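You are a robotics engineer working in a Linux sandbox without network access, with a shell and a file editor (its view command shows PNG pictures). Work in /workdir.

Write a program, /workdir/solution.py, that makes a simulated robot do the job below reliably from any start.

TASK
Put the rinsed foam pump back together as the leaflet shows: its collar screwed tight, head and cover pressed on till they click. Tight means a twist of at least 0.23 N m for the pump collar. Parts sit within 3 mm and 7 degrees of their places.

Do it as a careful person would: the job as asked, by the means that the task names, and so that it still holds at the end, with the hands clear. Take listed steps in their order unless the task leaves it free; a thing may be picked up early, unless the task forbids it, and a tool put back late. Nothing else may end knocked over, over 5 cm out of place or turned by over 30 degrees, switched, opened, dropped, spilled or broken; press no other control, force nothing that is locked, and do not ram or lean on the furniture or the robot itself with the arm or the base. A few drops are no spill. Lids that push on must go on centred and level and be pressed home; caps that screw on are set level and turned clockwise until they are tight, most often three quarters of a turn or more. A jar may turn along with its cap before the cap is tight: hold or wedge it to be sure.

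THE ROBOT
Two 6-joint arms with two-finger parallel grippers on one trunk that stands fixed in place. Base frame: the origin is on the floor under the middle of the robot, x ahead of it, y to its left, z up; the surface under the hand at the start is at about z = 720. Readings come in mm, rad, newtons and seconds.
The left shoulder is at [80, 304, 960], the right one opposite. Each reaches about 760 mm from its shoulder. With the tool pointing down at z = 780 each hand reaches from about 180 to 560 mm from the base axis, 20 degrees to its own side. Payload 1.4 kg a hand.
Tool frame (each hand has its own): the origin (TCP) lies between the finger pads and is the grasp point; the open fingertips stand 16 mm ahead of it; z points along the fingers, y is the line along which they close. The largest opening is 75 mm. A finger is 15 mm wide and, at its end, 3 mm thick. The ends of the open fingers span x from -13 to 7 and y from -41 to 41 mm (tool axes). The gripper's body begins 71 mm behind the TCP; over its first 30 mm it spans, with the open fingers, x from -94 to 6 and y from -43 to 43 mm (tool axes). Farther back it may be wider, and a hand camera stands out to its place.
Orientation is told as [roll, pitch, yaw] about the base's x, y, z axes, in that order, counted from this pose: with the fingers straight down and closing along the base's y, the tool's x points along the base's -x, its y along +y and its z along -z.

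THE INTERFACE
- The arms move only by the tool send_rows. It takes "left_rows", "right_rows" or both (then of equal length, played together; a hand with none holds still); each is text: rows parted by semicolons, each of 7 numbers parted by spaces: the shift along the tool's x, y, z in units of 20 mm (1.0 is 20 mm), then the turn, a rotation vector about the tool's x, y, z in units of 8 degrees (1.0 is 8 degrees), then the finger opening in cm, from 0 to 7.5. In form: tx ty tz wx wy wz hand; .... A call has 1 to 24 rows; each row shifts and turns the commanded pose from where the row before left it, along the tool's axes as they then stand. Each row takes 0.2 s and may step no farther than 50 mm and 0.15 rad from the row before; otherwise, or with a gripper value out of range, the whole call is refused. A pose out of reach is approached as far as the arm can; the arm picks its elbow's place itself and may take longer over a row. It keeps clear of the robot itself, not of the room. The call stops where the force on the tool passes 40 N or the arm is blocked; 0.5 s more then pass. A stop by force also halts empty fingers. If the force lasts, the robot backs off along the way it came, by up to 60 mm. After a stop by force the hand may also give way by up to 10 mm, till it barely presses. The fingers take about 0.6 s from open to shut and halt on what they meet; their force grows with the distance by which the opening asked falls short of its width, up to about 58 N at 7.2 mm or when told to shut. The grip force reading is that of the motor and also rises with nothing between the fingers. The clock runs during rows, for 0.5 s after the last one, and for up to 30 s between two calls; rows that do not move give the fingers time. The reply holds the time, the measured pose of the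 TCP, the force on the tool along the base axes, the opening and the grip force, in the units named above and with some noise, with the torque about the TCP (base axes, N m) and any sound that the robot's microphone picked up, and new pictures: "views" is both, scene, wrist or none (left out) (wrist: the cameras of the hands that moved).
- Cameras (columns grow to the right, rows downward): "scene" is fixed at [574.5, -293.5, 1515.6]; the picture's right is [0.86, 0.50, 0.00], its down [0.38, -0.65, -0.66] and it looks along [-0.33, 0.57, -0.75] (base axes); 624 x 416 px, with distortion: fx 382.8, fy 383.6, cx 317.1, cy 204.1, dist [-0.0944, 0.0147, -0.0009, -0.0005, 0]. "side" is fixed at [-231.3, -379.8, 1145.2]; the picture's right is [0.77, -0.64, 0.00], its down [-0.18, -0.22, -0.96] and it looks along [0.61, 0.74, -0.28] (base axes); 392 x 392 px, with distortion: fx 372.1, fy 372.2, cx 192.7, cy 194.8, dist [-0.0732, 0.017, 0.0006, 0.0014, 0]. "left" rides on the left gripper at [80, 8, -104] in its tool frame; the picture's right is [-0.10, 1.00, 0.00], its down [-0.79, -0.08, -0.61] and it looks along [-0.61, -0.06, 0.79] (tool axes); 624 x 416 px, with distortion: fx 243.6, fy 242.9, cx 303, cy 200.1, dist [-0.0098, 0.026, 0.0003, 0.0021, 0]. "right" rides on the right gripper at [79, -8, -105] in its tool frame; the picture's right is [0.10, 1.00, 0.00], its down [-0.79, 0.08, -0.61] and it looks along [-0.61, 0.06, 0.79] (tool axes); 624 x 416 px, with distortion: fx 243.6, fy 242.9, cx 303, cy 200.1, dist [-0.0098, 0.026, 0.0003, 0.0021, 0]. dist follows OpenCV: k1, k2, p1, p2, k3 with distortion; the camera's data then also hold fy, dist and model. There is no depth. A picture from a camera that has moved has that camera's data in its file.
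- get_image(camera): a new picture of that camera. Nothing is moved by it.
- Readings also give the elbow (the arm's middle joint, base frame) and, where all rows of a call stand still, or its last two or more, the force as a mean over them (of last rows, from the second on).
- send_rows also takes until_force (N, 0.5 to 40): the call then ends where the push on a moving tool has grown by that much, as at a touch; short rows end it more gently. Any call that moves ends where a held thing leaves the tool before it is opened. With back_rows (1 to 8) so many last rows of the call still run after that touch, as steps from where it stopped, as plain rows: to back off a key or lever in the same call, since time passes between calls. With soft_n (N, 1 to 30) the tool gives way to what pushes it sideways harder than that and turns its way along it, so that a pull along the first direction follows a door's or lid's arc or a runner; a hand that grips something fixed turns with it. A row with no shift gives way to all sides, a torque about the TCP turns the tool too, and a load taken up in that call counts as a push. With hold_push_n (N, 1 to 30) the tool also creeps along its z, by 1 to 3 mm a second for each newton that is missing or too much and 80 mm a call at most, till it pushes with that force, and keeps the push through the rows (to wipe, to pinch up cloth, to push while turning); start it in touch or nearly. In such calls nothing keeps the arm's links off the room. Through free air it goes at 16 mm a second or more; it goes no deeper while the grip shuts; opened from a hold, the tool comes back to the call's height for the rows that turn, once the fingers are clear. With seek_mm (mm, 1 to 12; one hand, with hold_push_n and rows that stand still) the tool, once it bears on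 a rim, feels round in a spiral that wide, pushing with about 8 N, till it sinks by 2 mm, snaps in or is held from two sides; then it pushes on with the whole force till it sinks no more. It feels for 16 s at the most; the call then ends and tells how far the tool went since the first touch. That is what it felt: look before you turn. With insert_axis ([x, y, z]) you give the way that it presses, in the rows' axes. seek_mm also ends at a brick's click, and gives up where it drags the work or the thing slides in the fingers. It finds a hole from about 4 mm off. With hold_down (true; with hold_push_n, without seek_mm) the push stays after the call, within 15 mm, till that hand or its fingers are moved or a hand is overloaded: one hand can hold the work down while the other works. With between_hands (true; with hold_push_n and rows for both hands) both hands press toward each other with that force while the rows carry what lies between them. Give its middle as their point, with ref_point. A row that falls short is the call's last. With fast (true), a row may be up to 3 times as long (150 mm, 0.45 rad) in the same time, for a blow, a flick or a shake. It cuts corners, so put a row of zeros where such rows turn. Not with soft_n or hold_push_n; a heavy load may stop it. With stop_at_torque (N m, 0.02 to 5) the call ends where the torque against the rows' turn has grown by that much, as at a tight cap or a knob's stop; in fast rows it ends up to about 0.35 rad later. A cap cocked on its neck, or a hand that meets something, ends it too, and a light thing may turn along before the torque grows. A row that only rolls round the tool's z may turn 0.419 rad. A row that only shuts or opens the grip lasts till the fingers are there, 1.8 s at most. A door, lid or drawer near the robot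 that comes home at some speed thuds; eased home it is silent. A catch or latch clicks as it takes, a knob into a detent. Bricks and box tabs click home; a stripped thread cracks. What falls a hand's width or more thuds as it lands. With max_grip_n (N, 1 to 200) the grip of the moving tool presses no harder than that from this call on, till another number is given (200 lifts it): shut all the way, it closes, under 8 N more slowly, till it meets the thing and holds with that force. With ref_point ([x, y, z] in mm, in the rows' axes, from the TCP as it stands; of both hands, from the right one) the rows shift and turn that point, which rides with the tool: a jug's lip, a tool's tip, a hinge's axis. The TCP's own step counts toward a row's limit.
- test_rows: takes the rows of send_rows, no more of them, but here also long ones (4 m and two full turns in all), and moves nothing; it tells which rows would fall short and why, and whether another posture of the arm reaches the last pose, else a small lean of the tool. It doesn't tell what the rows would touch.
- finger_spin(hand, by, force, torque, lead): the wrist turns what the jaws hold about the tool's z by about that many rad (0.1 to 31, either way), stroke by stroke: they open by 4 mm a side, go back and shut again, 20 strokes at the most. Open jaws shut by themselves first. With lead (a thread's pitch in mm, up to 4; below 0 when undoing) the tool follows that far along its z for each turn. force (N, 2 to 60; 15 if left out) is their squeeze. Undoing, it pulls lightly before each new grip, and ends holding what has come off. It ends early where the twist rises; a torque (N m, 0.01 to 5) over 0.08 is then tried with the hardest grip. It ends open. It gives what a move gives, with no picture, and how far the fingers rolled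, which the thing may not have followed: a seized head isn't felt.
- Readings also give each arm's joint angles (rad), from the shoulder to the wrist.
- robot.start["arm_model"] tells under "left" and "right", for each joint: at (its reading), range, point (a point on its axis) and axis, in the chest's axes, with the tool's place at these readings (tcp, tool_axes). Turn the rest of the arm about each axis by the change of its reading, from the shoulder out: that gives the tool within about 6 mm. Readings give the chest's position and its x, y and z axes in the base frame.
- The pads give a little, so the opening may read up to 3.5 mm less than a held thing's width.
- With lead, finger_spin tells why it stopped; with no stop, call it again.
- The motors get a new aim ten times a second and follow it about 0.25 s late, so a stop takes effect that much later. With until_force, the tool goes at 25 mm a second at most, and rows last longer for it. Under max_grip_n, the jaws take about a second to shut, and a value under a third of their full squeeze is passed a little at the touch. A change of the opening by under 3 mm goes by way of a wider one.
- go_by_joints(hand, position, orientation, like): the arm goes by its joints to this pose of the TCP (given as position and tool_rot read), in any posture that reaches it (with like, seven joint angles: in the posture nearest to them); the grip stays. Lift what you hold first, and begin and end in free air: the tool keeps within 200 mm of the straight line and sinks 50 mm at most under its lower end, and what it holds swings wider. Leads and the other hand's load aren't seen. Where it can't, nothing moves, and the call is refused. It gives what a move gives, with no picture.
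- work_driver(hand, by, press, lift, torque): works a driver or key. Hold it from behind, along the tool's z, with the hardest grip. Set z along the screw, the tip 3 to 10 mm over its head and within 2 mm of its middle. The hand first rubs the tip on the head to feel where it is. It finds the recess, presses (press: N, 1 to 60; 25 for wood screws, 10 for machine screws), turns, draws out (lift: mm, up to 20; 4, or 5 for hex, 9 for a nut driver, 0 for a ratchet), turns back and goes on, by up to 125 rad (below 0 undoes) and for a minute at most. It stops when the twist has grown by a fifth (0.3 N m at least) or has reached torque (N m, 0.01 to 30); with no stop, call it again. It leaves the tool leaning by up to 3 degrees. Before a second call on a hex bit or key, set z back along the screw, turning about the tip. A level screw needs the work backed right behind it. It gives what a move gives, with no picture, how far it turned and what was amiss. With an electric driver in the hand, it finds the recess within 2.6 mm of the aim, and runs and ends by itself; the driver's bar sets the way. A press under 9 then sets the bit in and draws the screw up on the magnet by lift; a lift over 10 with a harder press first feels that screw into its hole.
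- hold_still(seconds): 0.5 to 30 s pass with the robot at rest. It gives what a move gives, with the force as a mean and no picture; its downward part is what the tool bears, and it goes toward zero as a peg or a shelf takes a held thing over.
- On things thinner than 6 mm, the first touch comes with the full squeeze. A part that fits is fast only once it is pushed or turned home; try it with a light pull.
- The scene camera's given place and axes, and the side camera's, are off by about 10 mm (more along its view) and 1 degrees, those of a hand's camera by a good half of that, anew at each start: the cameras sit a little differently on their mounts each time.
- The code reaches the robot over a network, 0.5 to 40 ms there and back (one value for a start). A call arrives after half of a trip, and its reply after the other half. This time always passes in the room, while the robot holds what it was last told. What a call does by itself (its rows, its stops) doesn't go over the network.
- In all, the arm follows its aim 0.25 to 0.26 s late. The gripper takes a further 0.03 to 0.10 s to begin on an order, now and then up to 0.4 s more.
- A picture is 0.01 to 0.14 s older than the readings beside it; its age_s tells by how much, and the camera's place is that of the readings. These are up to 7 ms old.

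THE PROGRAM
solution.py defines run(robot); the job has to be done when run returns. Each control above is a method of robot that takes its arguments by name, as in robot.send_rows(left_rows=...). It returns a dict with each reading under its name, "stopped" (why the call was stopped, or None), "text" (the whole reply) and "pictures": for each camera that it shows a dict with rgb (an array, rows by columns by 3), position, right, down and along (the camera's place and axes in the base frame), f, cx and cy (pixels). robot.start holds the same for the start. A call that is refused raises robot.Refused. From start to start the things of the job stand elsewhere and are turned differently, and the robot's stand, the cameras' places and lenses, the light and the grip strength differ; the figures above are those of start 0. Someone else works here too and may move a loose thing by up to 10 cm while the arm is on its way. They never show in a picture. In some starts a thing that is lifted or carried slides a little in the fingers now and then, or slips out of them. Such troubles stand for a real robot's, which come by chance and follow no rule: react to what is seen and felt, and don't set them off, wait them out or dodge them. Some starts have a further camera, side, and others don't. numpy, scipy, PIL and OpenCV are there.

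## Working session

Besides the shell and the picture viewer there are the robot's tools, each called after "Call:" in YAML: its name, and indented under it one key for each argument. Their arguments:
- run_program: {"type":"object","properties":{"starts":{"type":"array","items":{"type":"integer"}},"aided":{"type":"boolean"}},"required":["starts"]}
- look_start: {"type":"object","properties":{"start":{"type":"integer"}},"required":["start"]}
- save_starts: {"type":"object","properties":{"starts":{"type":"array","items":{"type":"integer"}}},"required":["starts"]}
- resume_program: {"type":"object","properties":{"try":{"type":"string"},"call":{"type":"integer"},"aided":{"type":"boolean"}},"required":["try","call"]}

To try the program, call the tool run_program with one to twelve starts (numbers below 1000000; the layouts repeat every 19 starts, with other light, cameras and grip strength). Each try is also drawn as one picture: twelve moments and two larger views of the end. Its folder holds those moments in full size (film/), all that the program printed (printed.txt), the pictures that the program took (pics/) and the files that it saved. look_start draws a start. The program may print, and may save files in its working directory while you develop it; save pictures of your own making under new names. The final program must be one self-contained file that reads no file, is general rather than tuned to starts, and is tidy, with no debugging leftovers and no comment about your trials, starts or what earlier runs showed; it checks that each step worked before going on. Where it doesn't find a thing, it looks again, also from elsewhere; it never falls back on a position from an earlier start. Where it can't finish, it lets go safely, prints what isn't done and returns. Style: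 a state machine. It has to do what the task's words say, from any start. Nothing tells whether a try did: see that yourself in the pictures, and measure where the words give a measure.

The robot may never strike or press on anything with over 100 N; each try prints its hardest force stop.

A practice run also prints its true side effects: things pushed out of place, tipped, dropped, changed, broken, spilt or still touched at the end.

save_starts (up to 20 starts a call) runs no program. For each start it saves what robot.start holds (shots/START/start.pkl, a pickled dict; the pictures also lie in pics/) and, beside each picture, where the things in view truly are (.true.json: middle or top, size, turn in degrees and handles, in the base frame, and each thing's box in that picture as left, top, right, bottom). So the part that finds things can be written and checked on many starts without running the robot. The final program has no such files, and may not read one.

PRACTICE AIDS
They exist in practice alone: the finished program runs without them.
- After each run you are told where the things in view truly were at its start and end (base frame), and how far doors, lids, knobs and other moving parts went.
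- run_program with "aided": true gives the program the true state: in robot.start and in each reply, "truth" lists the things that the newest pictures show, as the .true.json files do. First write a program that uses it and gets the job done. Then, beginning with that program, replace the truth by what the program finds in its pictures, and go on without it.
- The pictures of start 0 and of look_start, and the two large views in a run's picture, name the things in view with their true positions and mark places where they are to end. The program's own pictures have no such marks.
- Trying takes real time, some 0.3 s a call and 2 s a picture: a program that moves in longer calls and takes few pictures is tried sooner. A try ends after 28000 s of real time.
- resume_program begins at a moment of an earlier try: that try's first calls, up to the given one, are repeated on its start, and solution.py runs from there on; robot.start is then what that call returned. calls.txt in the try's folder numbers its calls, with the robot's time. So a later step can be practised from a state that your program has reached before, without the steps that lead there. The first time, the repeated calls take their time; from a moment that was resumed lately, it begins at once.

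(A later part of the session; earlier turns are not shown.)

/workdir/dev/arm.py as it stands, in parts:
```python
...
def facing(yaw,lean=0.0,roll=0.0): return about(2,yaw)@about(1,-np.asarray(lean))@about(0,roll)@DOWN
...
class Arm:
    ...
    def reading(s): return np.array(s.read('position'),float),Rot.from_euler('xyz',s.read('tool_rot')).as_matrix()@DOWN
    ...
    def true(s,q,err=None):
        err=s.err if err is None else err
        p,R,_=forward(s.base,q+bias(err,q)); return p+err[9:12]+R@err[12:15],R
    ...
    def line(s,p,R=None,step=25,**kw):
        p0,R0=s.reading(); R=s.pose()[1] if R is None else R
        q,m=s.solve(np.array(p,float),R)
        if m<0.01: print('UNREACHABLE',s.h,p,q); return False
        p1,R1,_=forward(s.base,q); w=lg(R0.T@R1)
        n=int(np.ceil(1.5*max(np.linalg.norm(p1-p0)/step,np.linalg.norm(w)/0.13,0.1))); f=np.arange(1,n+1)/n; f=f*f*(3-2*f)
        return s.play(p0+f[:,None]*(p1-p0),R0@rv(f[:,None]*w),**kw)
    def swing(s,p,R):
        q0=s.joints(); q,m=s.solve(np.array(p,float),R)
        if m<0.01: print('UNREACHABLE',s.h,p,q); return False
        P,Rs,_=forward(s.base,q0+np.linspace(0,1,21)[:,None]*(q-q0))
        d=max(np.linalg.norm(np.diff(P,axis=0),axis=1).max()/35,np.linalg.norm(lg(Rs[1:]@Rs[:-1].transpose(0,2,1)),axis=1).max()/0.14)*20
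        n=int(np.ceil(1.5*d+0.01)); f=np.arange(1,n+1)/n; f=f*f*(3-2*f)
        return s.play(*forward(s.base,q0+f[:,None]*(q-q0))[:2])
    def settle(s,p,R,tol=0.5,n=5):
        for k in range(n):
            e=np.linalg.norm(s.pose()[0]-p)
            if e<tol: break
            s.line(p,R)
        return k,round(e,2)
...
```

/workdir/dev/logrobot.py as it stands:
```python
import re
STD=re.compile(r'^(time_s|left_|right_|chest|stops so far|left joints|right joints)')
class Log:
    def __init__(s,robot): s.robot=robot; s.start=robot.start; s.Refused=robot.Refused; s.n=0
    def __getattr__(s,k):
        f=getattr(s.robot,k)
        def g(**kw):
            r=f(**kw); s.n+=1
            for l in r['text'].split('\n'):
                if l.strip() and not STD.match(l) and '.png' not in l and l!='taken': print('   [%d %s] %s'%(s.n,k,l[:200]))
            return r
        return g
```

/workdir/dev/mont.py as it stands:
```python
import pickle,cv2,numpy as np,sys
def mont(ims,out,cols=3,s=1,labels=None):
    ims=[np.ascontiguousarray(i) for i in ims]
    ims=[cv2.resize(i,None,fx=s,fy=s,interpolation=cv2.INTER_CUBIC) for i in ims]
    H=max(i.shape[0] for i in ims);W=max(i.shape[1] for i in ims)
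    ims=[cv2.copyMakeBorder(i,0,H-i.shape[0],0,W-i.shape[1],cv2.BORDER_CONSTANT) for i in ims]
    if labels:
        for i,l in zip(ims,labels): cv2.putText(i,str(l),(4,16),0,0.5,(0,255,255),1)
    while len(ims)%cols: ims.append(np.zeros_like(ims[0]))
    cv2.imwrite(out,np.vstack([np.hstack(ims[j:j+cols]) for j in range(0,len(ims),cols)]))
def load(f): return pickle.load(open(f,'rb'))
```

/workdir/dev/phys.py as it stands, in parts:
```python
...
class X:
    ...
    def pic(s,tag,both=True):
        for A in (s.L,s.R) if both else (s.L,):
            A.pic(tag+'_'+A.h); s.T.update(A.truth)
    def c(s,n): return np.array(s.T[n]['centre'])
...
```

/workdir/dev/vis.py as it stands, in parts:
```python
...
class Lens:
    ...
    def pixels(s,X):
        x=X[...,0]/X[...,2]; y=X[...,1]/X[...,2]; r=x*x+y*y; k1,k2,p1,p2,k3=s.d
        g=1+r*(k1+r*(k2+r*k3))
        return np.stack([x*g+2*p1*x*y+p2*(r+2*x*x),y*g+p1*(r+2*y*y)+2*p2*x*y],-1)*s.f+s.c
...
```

Call:
resume_program:
  try: "012_start13"
  call: 285
  aided: true

```text
start 13: the program ran to its end; ended at 428 s after 157 calls; force stops 1, the hardest at 44 N; side effects: none; picture: runs/024_start13/film.png
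truly, at the start (base frame, mm): pump bottle middle [230.0, 228.0, 779.0], turned 161.0 degrees; pump barrel middle [400.0, 55.0, 732.0], turned -56.0 degrees; pump spring middle [331.0, 457.0, 738.0], turned 136.0 degrees; valve pin middle [272.0, 333.0, 748.0], turned -86.0 degrees; pump piston middle [331.0, 152.0, 743.0], turned 58.0 degrees; foam mesh middle [339.0, 267.0, 730.0], turned -160.0 degrees; pump collar middle [270.0, 16.0, 735.0], turned 43.0 degrees; pump head middle [218.0, 119.0, 734.0], turned 162.0 degrees; pump cover middle [453.0, 211.0, 747.0], turned -68.0 degrees; parts holder middle [317.0, 336.0, 762.0], turned -86.0 degrees; filter housing middle [305.0, -145.0, 785.0], turned -90.0 degrees; filter housing middle [393.0, -145.0, 785.0], turned -90.0 degrees; filter housing middle [481.0, -145.0, 785.0], turned -90.0 degrees; sediment cartridge middle [305.0, -240.0, 777.0], turned -90.0 degrees; drip grid middle [227.0, -200.0, 733.0], turned -90.0 degrees; carbon cartridge middle [393.0, -240.0, 777.0], turned -90.0 degrees
truly, at the end (base frame, mm): pump bottle middle [244.0, 211.0, 779.0], turned -57.0 degrees; pump barrel middle [244.0, 211.0, 789.0], turned -172.0 degrees; pump spring middle [244.0, 211.0, 800.0], turned -130.0 degrees; pump piston middle [244.0, 211.0, 844.0], turned -168.0 degrees; foam mesh middle [339.0, 267.0, 730.0], turned -160.0 degrees; pump collar middle [244.0, 211.0, 841.0], turned 42.0 degrees; pump head middle [218.0, 119.0, 734.0], turned 162.0 degrees; pump cover middle [453.0, 211.0, 747.0], turned -68.0 degrees; parts holder middle [317.0, 336.0, 762.0], turned -86.0 degrees; filter housing middle [305.0, -145.0, 785.0], turned -90.0 degrees; filter housing middle [393.0, -145.0, 785.0],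 turned -90.0 degrees; filter housing middle [481.0, -145.0, 785.0], turned -90.0 degrees; drip grid middle [227.0, -200.0, 733.0], turned -90.0 degrees; sediment cartridge middle [305.0, -240.0, 777.0], turned -90.0 degrees; leaflet middle [637.0, 213.0, 853.0], turned -89.0 degrees; ceramic cartridge middle [481.0, -240.0, 777.0], turned -90.0 degrees
0, 779.0] 166.0 281.0
[227.19 226.43 863.  ] [-0.7, 0.1, -0.3] -0.02 [228.0, 226.0, 860.0] [845.0, 875.0] 0 [228.0, 227.0, 779.0] 166.0 280.0
[228.01 225.9  859.99] [0.2, -0.3, 0.0] -0.01 [229.0, 226.0, 857.0] [841.0, 872.0] 1 [228.0, 227.0, 779.0] 166.0 281.0
[228.19 225.86 858.77] [0.6, -0.1, 0.9] -0.01 [229.0, 226.0, 855.0] [840.0, 870.0] 0 [228.0, 227.0, 779.0] 166.0 281.0
[227.99 225.34 856.78] [0.2, 0.1, 0.7] 0.0 [229.0, 226.0, 854.0] [839.0, 869.0] 0 [228.0, 227.0, 779.0] 166.0 281.0
[228.2  226.   853.54] [0.0, 0.2, 1.5] 0.04 [229.0, 226.0, 850.0] [835.0, 866.0] 1 [228.0, 227.0, 779.0] 166.0 281.0
[227.82 226.02 852.18] [-0.2, -0.3, -0.1] -0.02 [228.0, 226.0, 849.0] [834.0, 864.0] 0 [228.0, 227.0, 779.0] 166.0 281.0
[227.93 225.4  850.31] [2.6, -0.2, 0.1] 0.01 [229.0, 226.0, 847.0] [832.0, 862.0] 0 [229.0, 226.0, 779.0] 166.0 281.0
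[228.12 225.71 850.2 ] [1.4, 0.3, 3.5] 0.01 [229.0, 226.0, 847.0] [832.0, 862.0] 0 [229.0, 226.0, 779.0] 166.0 281.0
[228.12 225.51 850.1 ] [1.6, 0.7, 7.8] 0.01 [229.0, 226.0, 847.0] [832.0, 862.0] 0 [229.0, 226.0, 779.0] 166.0 281.0
[227.87 223.82 849.37] [0.7, -0.9, 8.6] 0.04 [228.0, 225.0, 846.0] [831.0, 862.0] 0 [228.0, 225.0, 779.0] 163.0 221.0
[227.83 221.53 848.55] [-0.2, -0.1, 10.0] 0.02 [228.0, 224.0, 846.0] [830.0, 861.0] 0 [229.0, 225.0, 779.0] 162.0 158.0
[230.21 222.62 850.43] [-0.4, 0.7, 9.2] 0.04 [229.0, 225.0, 845.0] [830.0, 860.0] 0 [229.0, 225.0, 779.0] 158.0 98.0
[232.29 219.46 849.78] [-0.3, 0.1, 8.9] -0.02 [234.0, 224.0, 844.0] [829.0, 860.0] 0 [234.0, 224.0, 779.0] 145.0 47.0
[236.28 219.96 848.43] [1.5, -0.2, 8.1] 0.03 [236.0, 222.0, 844.0] [829.0, 859.0] 1 [236.0, 222.0, 779.0] 136.0 352.0
[235.22 218.22 847.9 ] [-1.0, 0.3, 9.1] 0.02 [236.0, 222.0, 843.0] [828.0, 859.0] 1 [236.0, 222.0, 779.0] 135.0 289.0
[237.7  219.63 847.1 ] [-0.8, -0.8, 9.3] 0.01 [237.0, 221.0, 842.0] [827.0, 858.0] 0 [237.0, 222.0, 779.0] 133.0 228.0
[239.26 216.   846.59] [-0.1, -0.2, 8.8] 0.01 [240.0, 219.0, 842.0] [827.0, 857.0] 1 [241.0, 220.0, 779.0] 123.0 174.0
[243.09 216.45 846.46] [0.5, -0.4, 8.6] 0.02 [243.0, 218.0, 841.0] [826.0, 856.0] 0 [243.0, 218.0, 779.0] 114.0 119.0
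[242.2  213.03 845.97] [-0.4, -1.5, 9.6] 0.05 [242.0, 216.0, 841.0] [826.0, 856.0] 0 [242.0, 216.0, 779.0] 70.0 99.0
[244.84 213.13 845.75] [1.5, 0.0, 9.3] 0.07 [245.0, 215.0, 841.0] [826.0, 856.0] 0 [245.0, 215.0, 779.0] 7.0 99.0
[243.17 208.83 845.53] [-1.7, -1.7, 9.3] 0.07 [243.0, 211.0, 841.0] [826.0, 856.0] 0 [244.0, 211.0, 779.0] -57.0 99.0
```

```bash
cd /workdir; tail -2 runs/024_start13/calls.txt; cat > solution.py <<'EOF'
import sys; sys.path.insert(0,'/workdir/dev')
from phys import *
from logrobot import Log
import json,glob,time
def row(A,p1,R1):
    p,R=A.reading(); return ' '.join('%.4f'%v for v in np.r_[R.T@(p1-p)/20,lg(R.T@R1)/np.radians(8),A.g])
def run(robot):
    x=X(robot); L,R=x.L,x.R; L.g=7
    x.pic('tmp'); W=x.c('bottle')
    R.swing([W[0],W[1]-170,900],facing(1.55,1.3))
    for k,yaw in enumerate((-1.4,-0.7,0,0.7,1.4)):
        L.line([W[0],W[1],920],facing(yaw)); L.line([W[0],W[1],846],facing(yaw)); L.settle([W[0],W[1],846],facing(yaw)); out=[]
        for lean in (1.15,1.25,1.35,1.45):
            o=''
            for h in (35,45,55,65,75,85):
                Rh=facing(1.55,lean); ph=np.r_[W[:2],720+h]-Rh[:,2]*5
                r=robot.test_rows(right_rows=row(R,ph,Rh))
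                if k==0 and lean==1.15 and h in(35,85): print(r['text'])
                o+='X' if 'short' in r['text'] and 'meet' in r['text'] else '.'
            out.append(o)
        print(yaw,out)
    print(list(r))
EOF
```

```text
441 428.1 s get_image
442 428.1 s get_image
```

Call:
resume_program:
  try: "024_start13"
  call: 440
  aided: true

```text
start 13: the program ran to its end; ended at 468 s after 156 calls; force stops 0; side effects: none; picture: runs/025_start13/film.png
truly, at the start (base frame, mm): pump bottle middle [230.0, 228.0, 779.0], turned 161.0 degrees; pump barrel middle [400.0, 55.0, 732.0], turned -56.0 degrees; pump spring middle [331.0, 457.0, 738.0], turned 136.0 degrees; valve pin middle [272.0, 333.0, 748.0], turned -86.0 degrees; pump piston middle [331.0, 152.0, 743.0], turned 58.0 degrees; foam mesh middle [339.0, 267.0, 730.0], turned -160.0 degrees; pump collar middle [270.0, 16.0, 735.0], turned 43.0 degrees; pump head middle [218.0, 119.0, 734.0], turned 162.0 degrees; pump cover middle [453.0, 211.0, 747.0], turned -68.0 degrees; parts holder middle [317.0, 336.0, 762.0], turned -86.0 degrees; filter housing middle [305.0, -145.0, 785.0], turned -90.0 degrees; filter housing middle [393.0, -145.0, 785.0], turned -90.0 degrees; filter housing middle [481.0, -145.0, 785.0], turned -90.0 degrees; sediment cartridge middle [305.0, -240.0, 777.0], turned -90.0 degrees; drip grid middle [227.0, -200.0, 733.0], turned -90.0 degrees; carbon cartridge middle [393.0, -240.0, 777.0], turned -90.0 degrees
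truly, at the end (base frame, mm): pump bottle middle [239.0, 220.0, 779.0], turned 13.0 degrees; pump piston middle [239.0, 220.0, 844.0], turned -101.0 degrees; foam mesh middle [339.0, 267.0, 730.0], turned -160.0 degrees; pump collar middle [239.0, 220.0, 841.0], turned 112.0 degrees; pump head middle [218.0, 119.0, 734.0], turned 162.0 degrees; pump cover middle [453.0, 211.0, 747.0], turned -68.0 degrees; parts holder middle [317.0, 336.0, 762.0], turned -86.0 degrees; filter housing middle [305.0, -145.0, 785.0], turned -90.0 degrees; filter housing middle [393.0, -145.0, 785.0], turned -90.0 degrees; drip grid middle [227.0, -200.0, 733.0], turned -90.0 degrees; sediment cartridge middle [305.0, -240.0, 777.0], turned -90.0 degrees; filter housing middle [481.0, -145.0, 785.0], turned -90.0 degrees; carbon cartridge middle [393.0, -240.0, 777.0], turned -90.0 degrees; leaflet middle [637.0, 213.0, 853.0], turned -89.0 degrees; ceramic cartridge middle [481.0, -240.0, 777.0], turned -90.0 degrees
right hand would fall short: row 1 (row 1: the arm would meet the other arm; short by 22.0 mm and 0.017 rad; no clear posture reaches the last pose from here; it does with the tool turned by [0.192, 0.07, 0.175] rad about the base axes)
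every row is in reach
-1.4 ['XXXXX.', 'X.....', 'XXXX..', 'XXXXXX']
-0.7 ['X.....', 'X.....', 'XXXX..', 'XXXXXX']
0 ['......', 'X.....', 'XXXX..', 'XXXXXX']
0.7 ['......', 'X.....', 'XXXX..', 'XXXXXX']
1.4 ['.XXXXX', 'X...X.', 'XXXX..', 'XXXXXX']
['stopped', 'text', 'right hand would fall short', 'truth', 'pictures']
```

```bash
cd /workdir; python3 - <<'EOF'
import sys; sys.path.insert(0,'dev')
from mont import *; from vis import Lens
ims=[];lab=[]
for name,w in (('spring',32),('cover',50),('head',36)):
  for s in (1,2,5,7,8,10,11,14,16,18):
    best=None
    for r in load(f'dev/surveys/{s}.pkl')[1:]:
        for h,p in r['pictures'].items():
            if h not in('left','right'): continue
            for t in r.get('truth',[]):
                if t['name'].endswith(name):
                    X=(np.array(t['centre'])-p['position'])@np.array([p['right'],p['down'],p['along']]).T; u=Lens(p).pixels(X)
                    if X[2]>0 and 50<u[0]<574 and 30<u[1]<150 and (best is None or np.linalg.norm(X)<best[0]): best=np.linalg.norm(X),p,u
    if best is None: ims.append(np.zeros((160,160,3),np.uint8)); lab.append(s); continue
    d,p,u=best; cx,cy=u.astype(int)
    im=cv2.copyMakeBorder(p['rgb'][:,:,::-1],200,200,200,200,0)[cy+200-w:cy+200+w,cx+200-w:cx+200+w][::-1,::-1]
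    ims.append(cv2.resize(im,(160,160),interpolation=cv2.INTER_CUBIC)); lab.append('%d %d'%(s,d))
mont(ims,'pics/m.png',10,1,lab)
r=load('dev/surveys/3.pkl')[1]; print(list(r['pictures']),[k for k in r['pictures']['right'] if k!='rgb'])
EOF
```

```text
['right'] ['position', 'right', 'down', 'along', 'f', 'cx', 'cy', 'fy', 'dist', 'model', 'age_s']
```

View /workdir/pics/m.png

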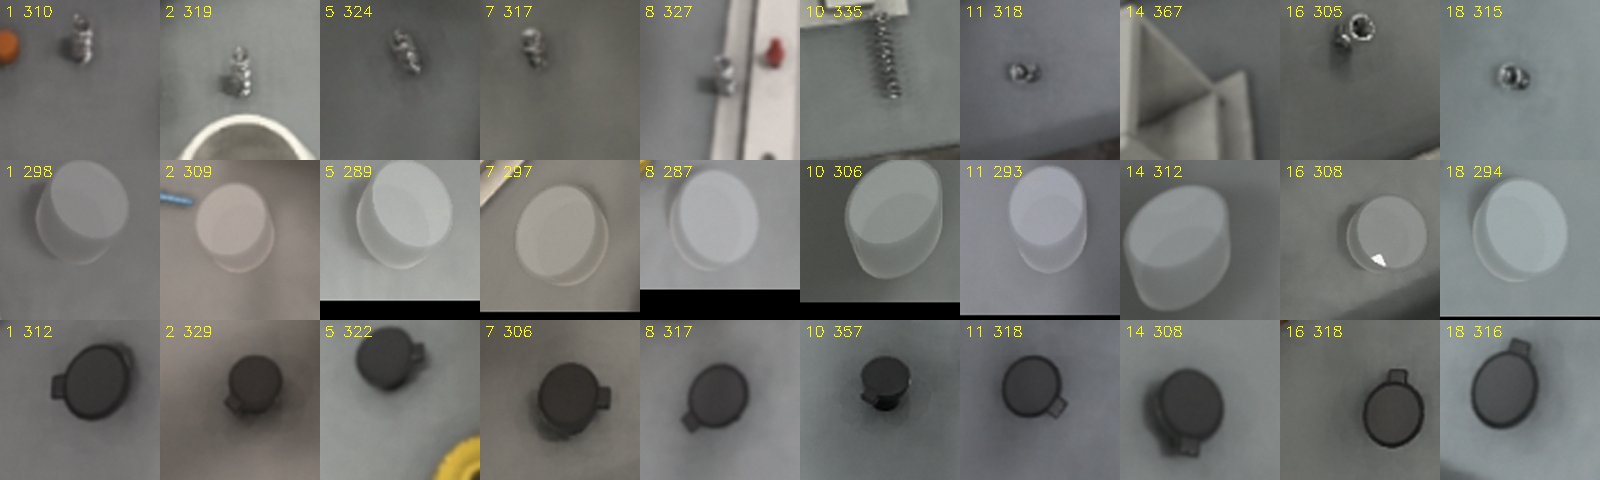

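```bash
cd /workdir; cat > dev/truth.py <<'EOF'
import json,glob,pickle,numpy as np
def things(s):
    out={}
    ts=[t for f in glob.glob(f'/workdir/shots/{s}/pics/*.true.json') for t in json.load(open(f))['things']]
    for r in pickle.load(open(f'/workdir/dev/surveys/{s}.pkl','rb')): ts+=r.get('truth',[])
    for t in ts:
        l=out.setdefault(t['name'].split()[-1],[])
        if not any(np.linalg.norm(np.subtract(t['centre'],u['centre']))<4 for u in l): l.append(t)
    return out
EOF
python3 - <<'EOF'
import sys; sys.path.insert(0,'dev')
from truth import *
for s in range(19):
    T=things(s); f=lambda t:'%d,%d'%tuple(t['centre'][:2])
    print(s,' '.join(n[:3]+':'+'/'.join(f(t) for t in T.get(n,[])) for n in('bottle','barrel','spring','pin','piston','collar','mesh','head','cover')),'hol',T['holder'][0]['yaw'],'leaf',[(f(t),int(t['yaw']),int(t['size'][0])) for t in T.get('leaflet',[])],'hous',f(min(T['housing'],key=lambda t:t['centre'][0])),'grid',f(T['grid'][0]))
print({n:l[0]['size'] for n,l in T.items()})
EOF
```

```text
0 bot:304,473 bar:323,160 spr:424,113 pin:326,352 pis:365,242 col:322,-2 mes:466,169 hea:410,204 cov:468,-52 hol -91.0 leaf [('643,238', -91, 420)] hous 305,-145 grid 227,-200
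1 bot:359,243 bar:485,110 spr:446,186 pin:269,320 pis:222,76 col:343,1 mes:460,220 hea:243,224 cov:385,134 hol -90.0 leaf [('638,208', -89, 420)] hous 305,-145 grid 227,-200
2 bot:386,217 bar:270,161 spr:469,184 pin:350,364 pis:472,104 col:388,67 mes:485,232 hea:334,-25 cov:260,59 hol -80.0 leaf [('633,306', -88, 420)] hous 305,-145 grid 227,-200
3 bot:427,452 bar:541,239 spr:343,97 pin:311,307 pis:517,68 col:435,172 mes:450,241 hea:438,9 cov:328,214 hol -87.0 leaf [('679,133', -89, 420)] hous 355,-145 grid 277,-200
4 bot:234,232 bar:430,410 spr:266,386 pin:270,335 pis:395,119 col:386,-51 mes:248,47 hea:327,222 cov:306,74 hol -90.0 leaf [('589,220', -90, 420)] hous 255,-145 grid 177,-200
5 bot:270,229 bar:377,280 spr:412,426 pin:267,331 pis:431,77 col:385,-60 mes:492,165 hea:409,19 cov:369,153 hol -87.0 leaf [('631,213', -89, 420)] hous 305,-145 grid 227,-200
6 bot:354,456 bar:504,267 spr:306,152 pin:320,335 pis:439,2 col:294,224 mes:411,252 hea:328,74 cov:463,150 hol -90.0 leaf [('639,220', -90, 420)] hous 305,-145 grid 227,-200
7 bot:261,114 bar:366,183 spr:265,47 pin:264,313 pis:412,162 col:452,25 mes:240,458 hea:430,227 cov:244,210 hol -79.0 leaf [('632,155', -89, 420)] hous 305,-145 grid 227,-200
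8 bot:485,137 bar:457,2 spr:319,358 pin:324,331 pis:379,56 col:311,203 mes:439,208 hea:234,195 cov:317,124 hol -102.0 leaf [('642,189', -89, 420)] hous 305,-195 grid 227,-250
9 bot:342,370 bar:280,329 spr:367,92 pin:285,272 pis:228,159 col:245,-34 mes:421,196 hea:371,22 cov:340,171 hol -88.0 leaf [('591,193', -88, 420)] hous 255,-195 grid 177,-250
10 bot:584,-51 bar:464,211 spr:254,305 pin:340,318 pis:405,460 col:322,138 mes:421,224 hea:503,11 cov:401,85 hol -90.0 leaf [('680,297', -91, 420)] hous 355,-145 grid 277,-200
11 bot:478,186 bar:290,86 spr:205,333 pin:327,347 pis:347,258 col:292,-16 mes:411,239 hea:237,181 cov:395,-35 hol -82.0 leaf [('635,292', -93, 420)] hous 305,-145 grid 227,-200
12 bot:390,-131 bar:403,270 spr:429,36 pin:291,238 pis:292,-136 col:274,50 mes:205,63 hea:342,102 cov:329,-31 hol -91.0 leaf [('589,91', -88, 420)] hous 255,-245 grid 177,-300
13 bot:230,228 bar:400,55 spr:331,457 pin:272,333 pis:331,152 col:270,16 mes:339,267 hea:218,119 cov:453,211 hol -86.0 leaf [('637,213', -89, 420)] hous 305,-145 grid 227,-200
14 bot:332,207 bar:392,420 spr:521,381 pin:364,362 pis:450,470 col:280,29 mes:508,246 hea:394,284 cov:419,74 hol -78.0 leaf [('689,220', -90, 420)] hous 355,-145 grid 277,-200
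15 bot:487,238 bar:247,151 spr:237,20 pin:321,323 pis:350,447 col:396,148 mes:192,322 hea:315,-4 cov:406,-40 hol -84.0 leaf [('645,195', -91, 420)] hous 305,-145 grid 227,-200
16 bot:396,244 bar:430,389 spr:303,271 pin:257,349 pis:281,457 col:353,-18 mes:297,229 hea:226,181 cov:219,81 hol -89.0 leaf [('577,238', -89, 420)] hous 255,-145 grid 177,-200
17 bot:296,210 bar:406,444 spr:228,423 pin:332,310 pis:479,-18 col:383,180 mes:448,440 hea:496,212 cov:344,58 hol -87.0 leaf [('642,210', -90, 420)] hous 305,-145 grid 227,-200
18 bot:318,224 bar:417,309 spr:232,177 pin:241,338 pis:386,-27 col:231,-111 mes:412,147 hea:217,52 cov:335,121 hol -108.0 leaf [('571,207', -89, 420)] hous 255,-195 grid 177,-250
{'bottle': [58.0, 58.0, 118.0], 'barrel': [38.0, 38.0, 114.0], 'spring': [10.0, 10.0, 36.0], 'pin': [10.0, 10.0, 46.0], 'piston': [27.0, 27.0, 47.0], 'mesh': [12.0, 12.0, 20.0], 'collar': [51.0, 51.0, 30.0], 'head': [31.0, 36.0, 29.0], 'cover': [52.0, 52.0, 54.0], 'holder': [60.0, 230.0, 84.0], 'housing': [58.0, 58.0, 130.0], 'cartridge': [37.0, 37.0, 115.0], 'leaflet': [420.0, 193.0, 265.0], 'grid': [70.0, 41.0, 26.0], 'ring': [57.0, 57.0, 4.0]}
```

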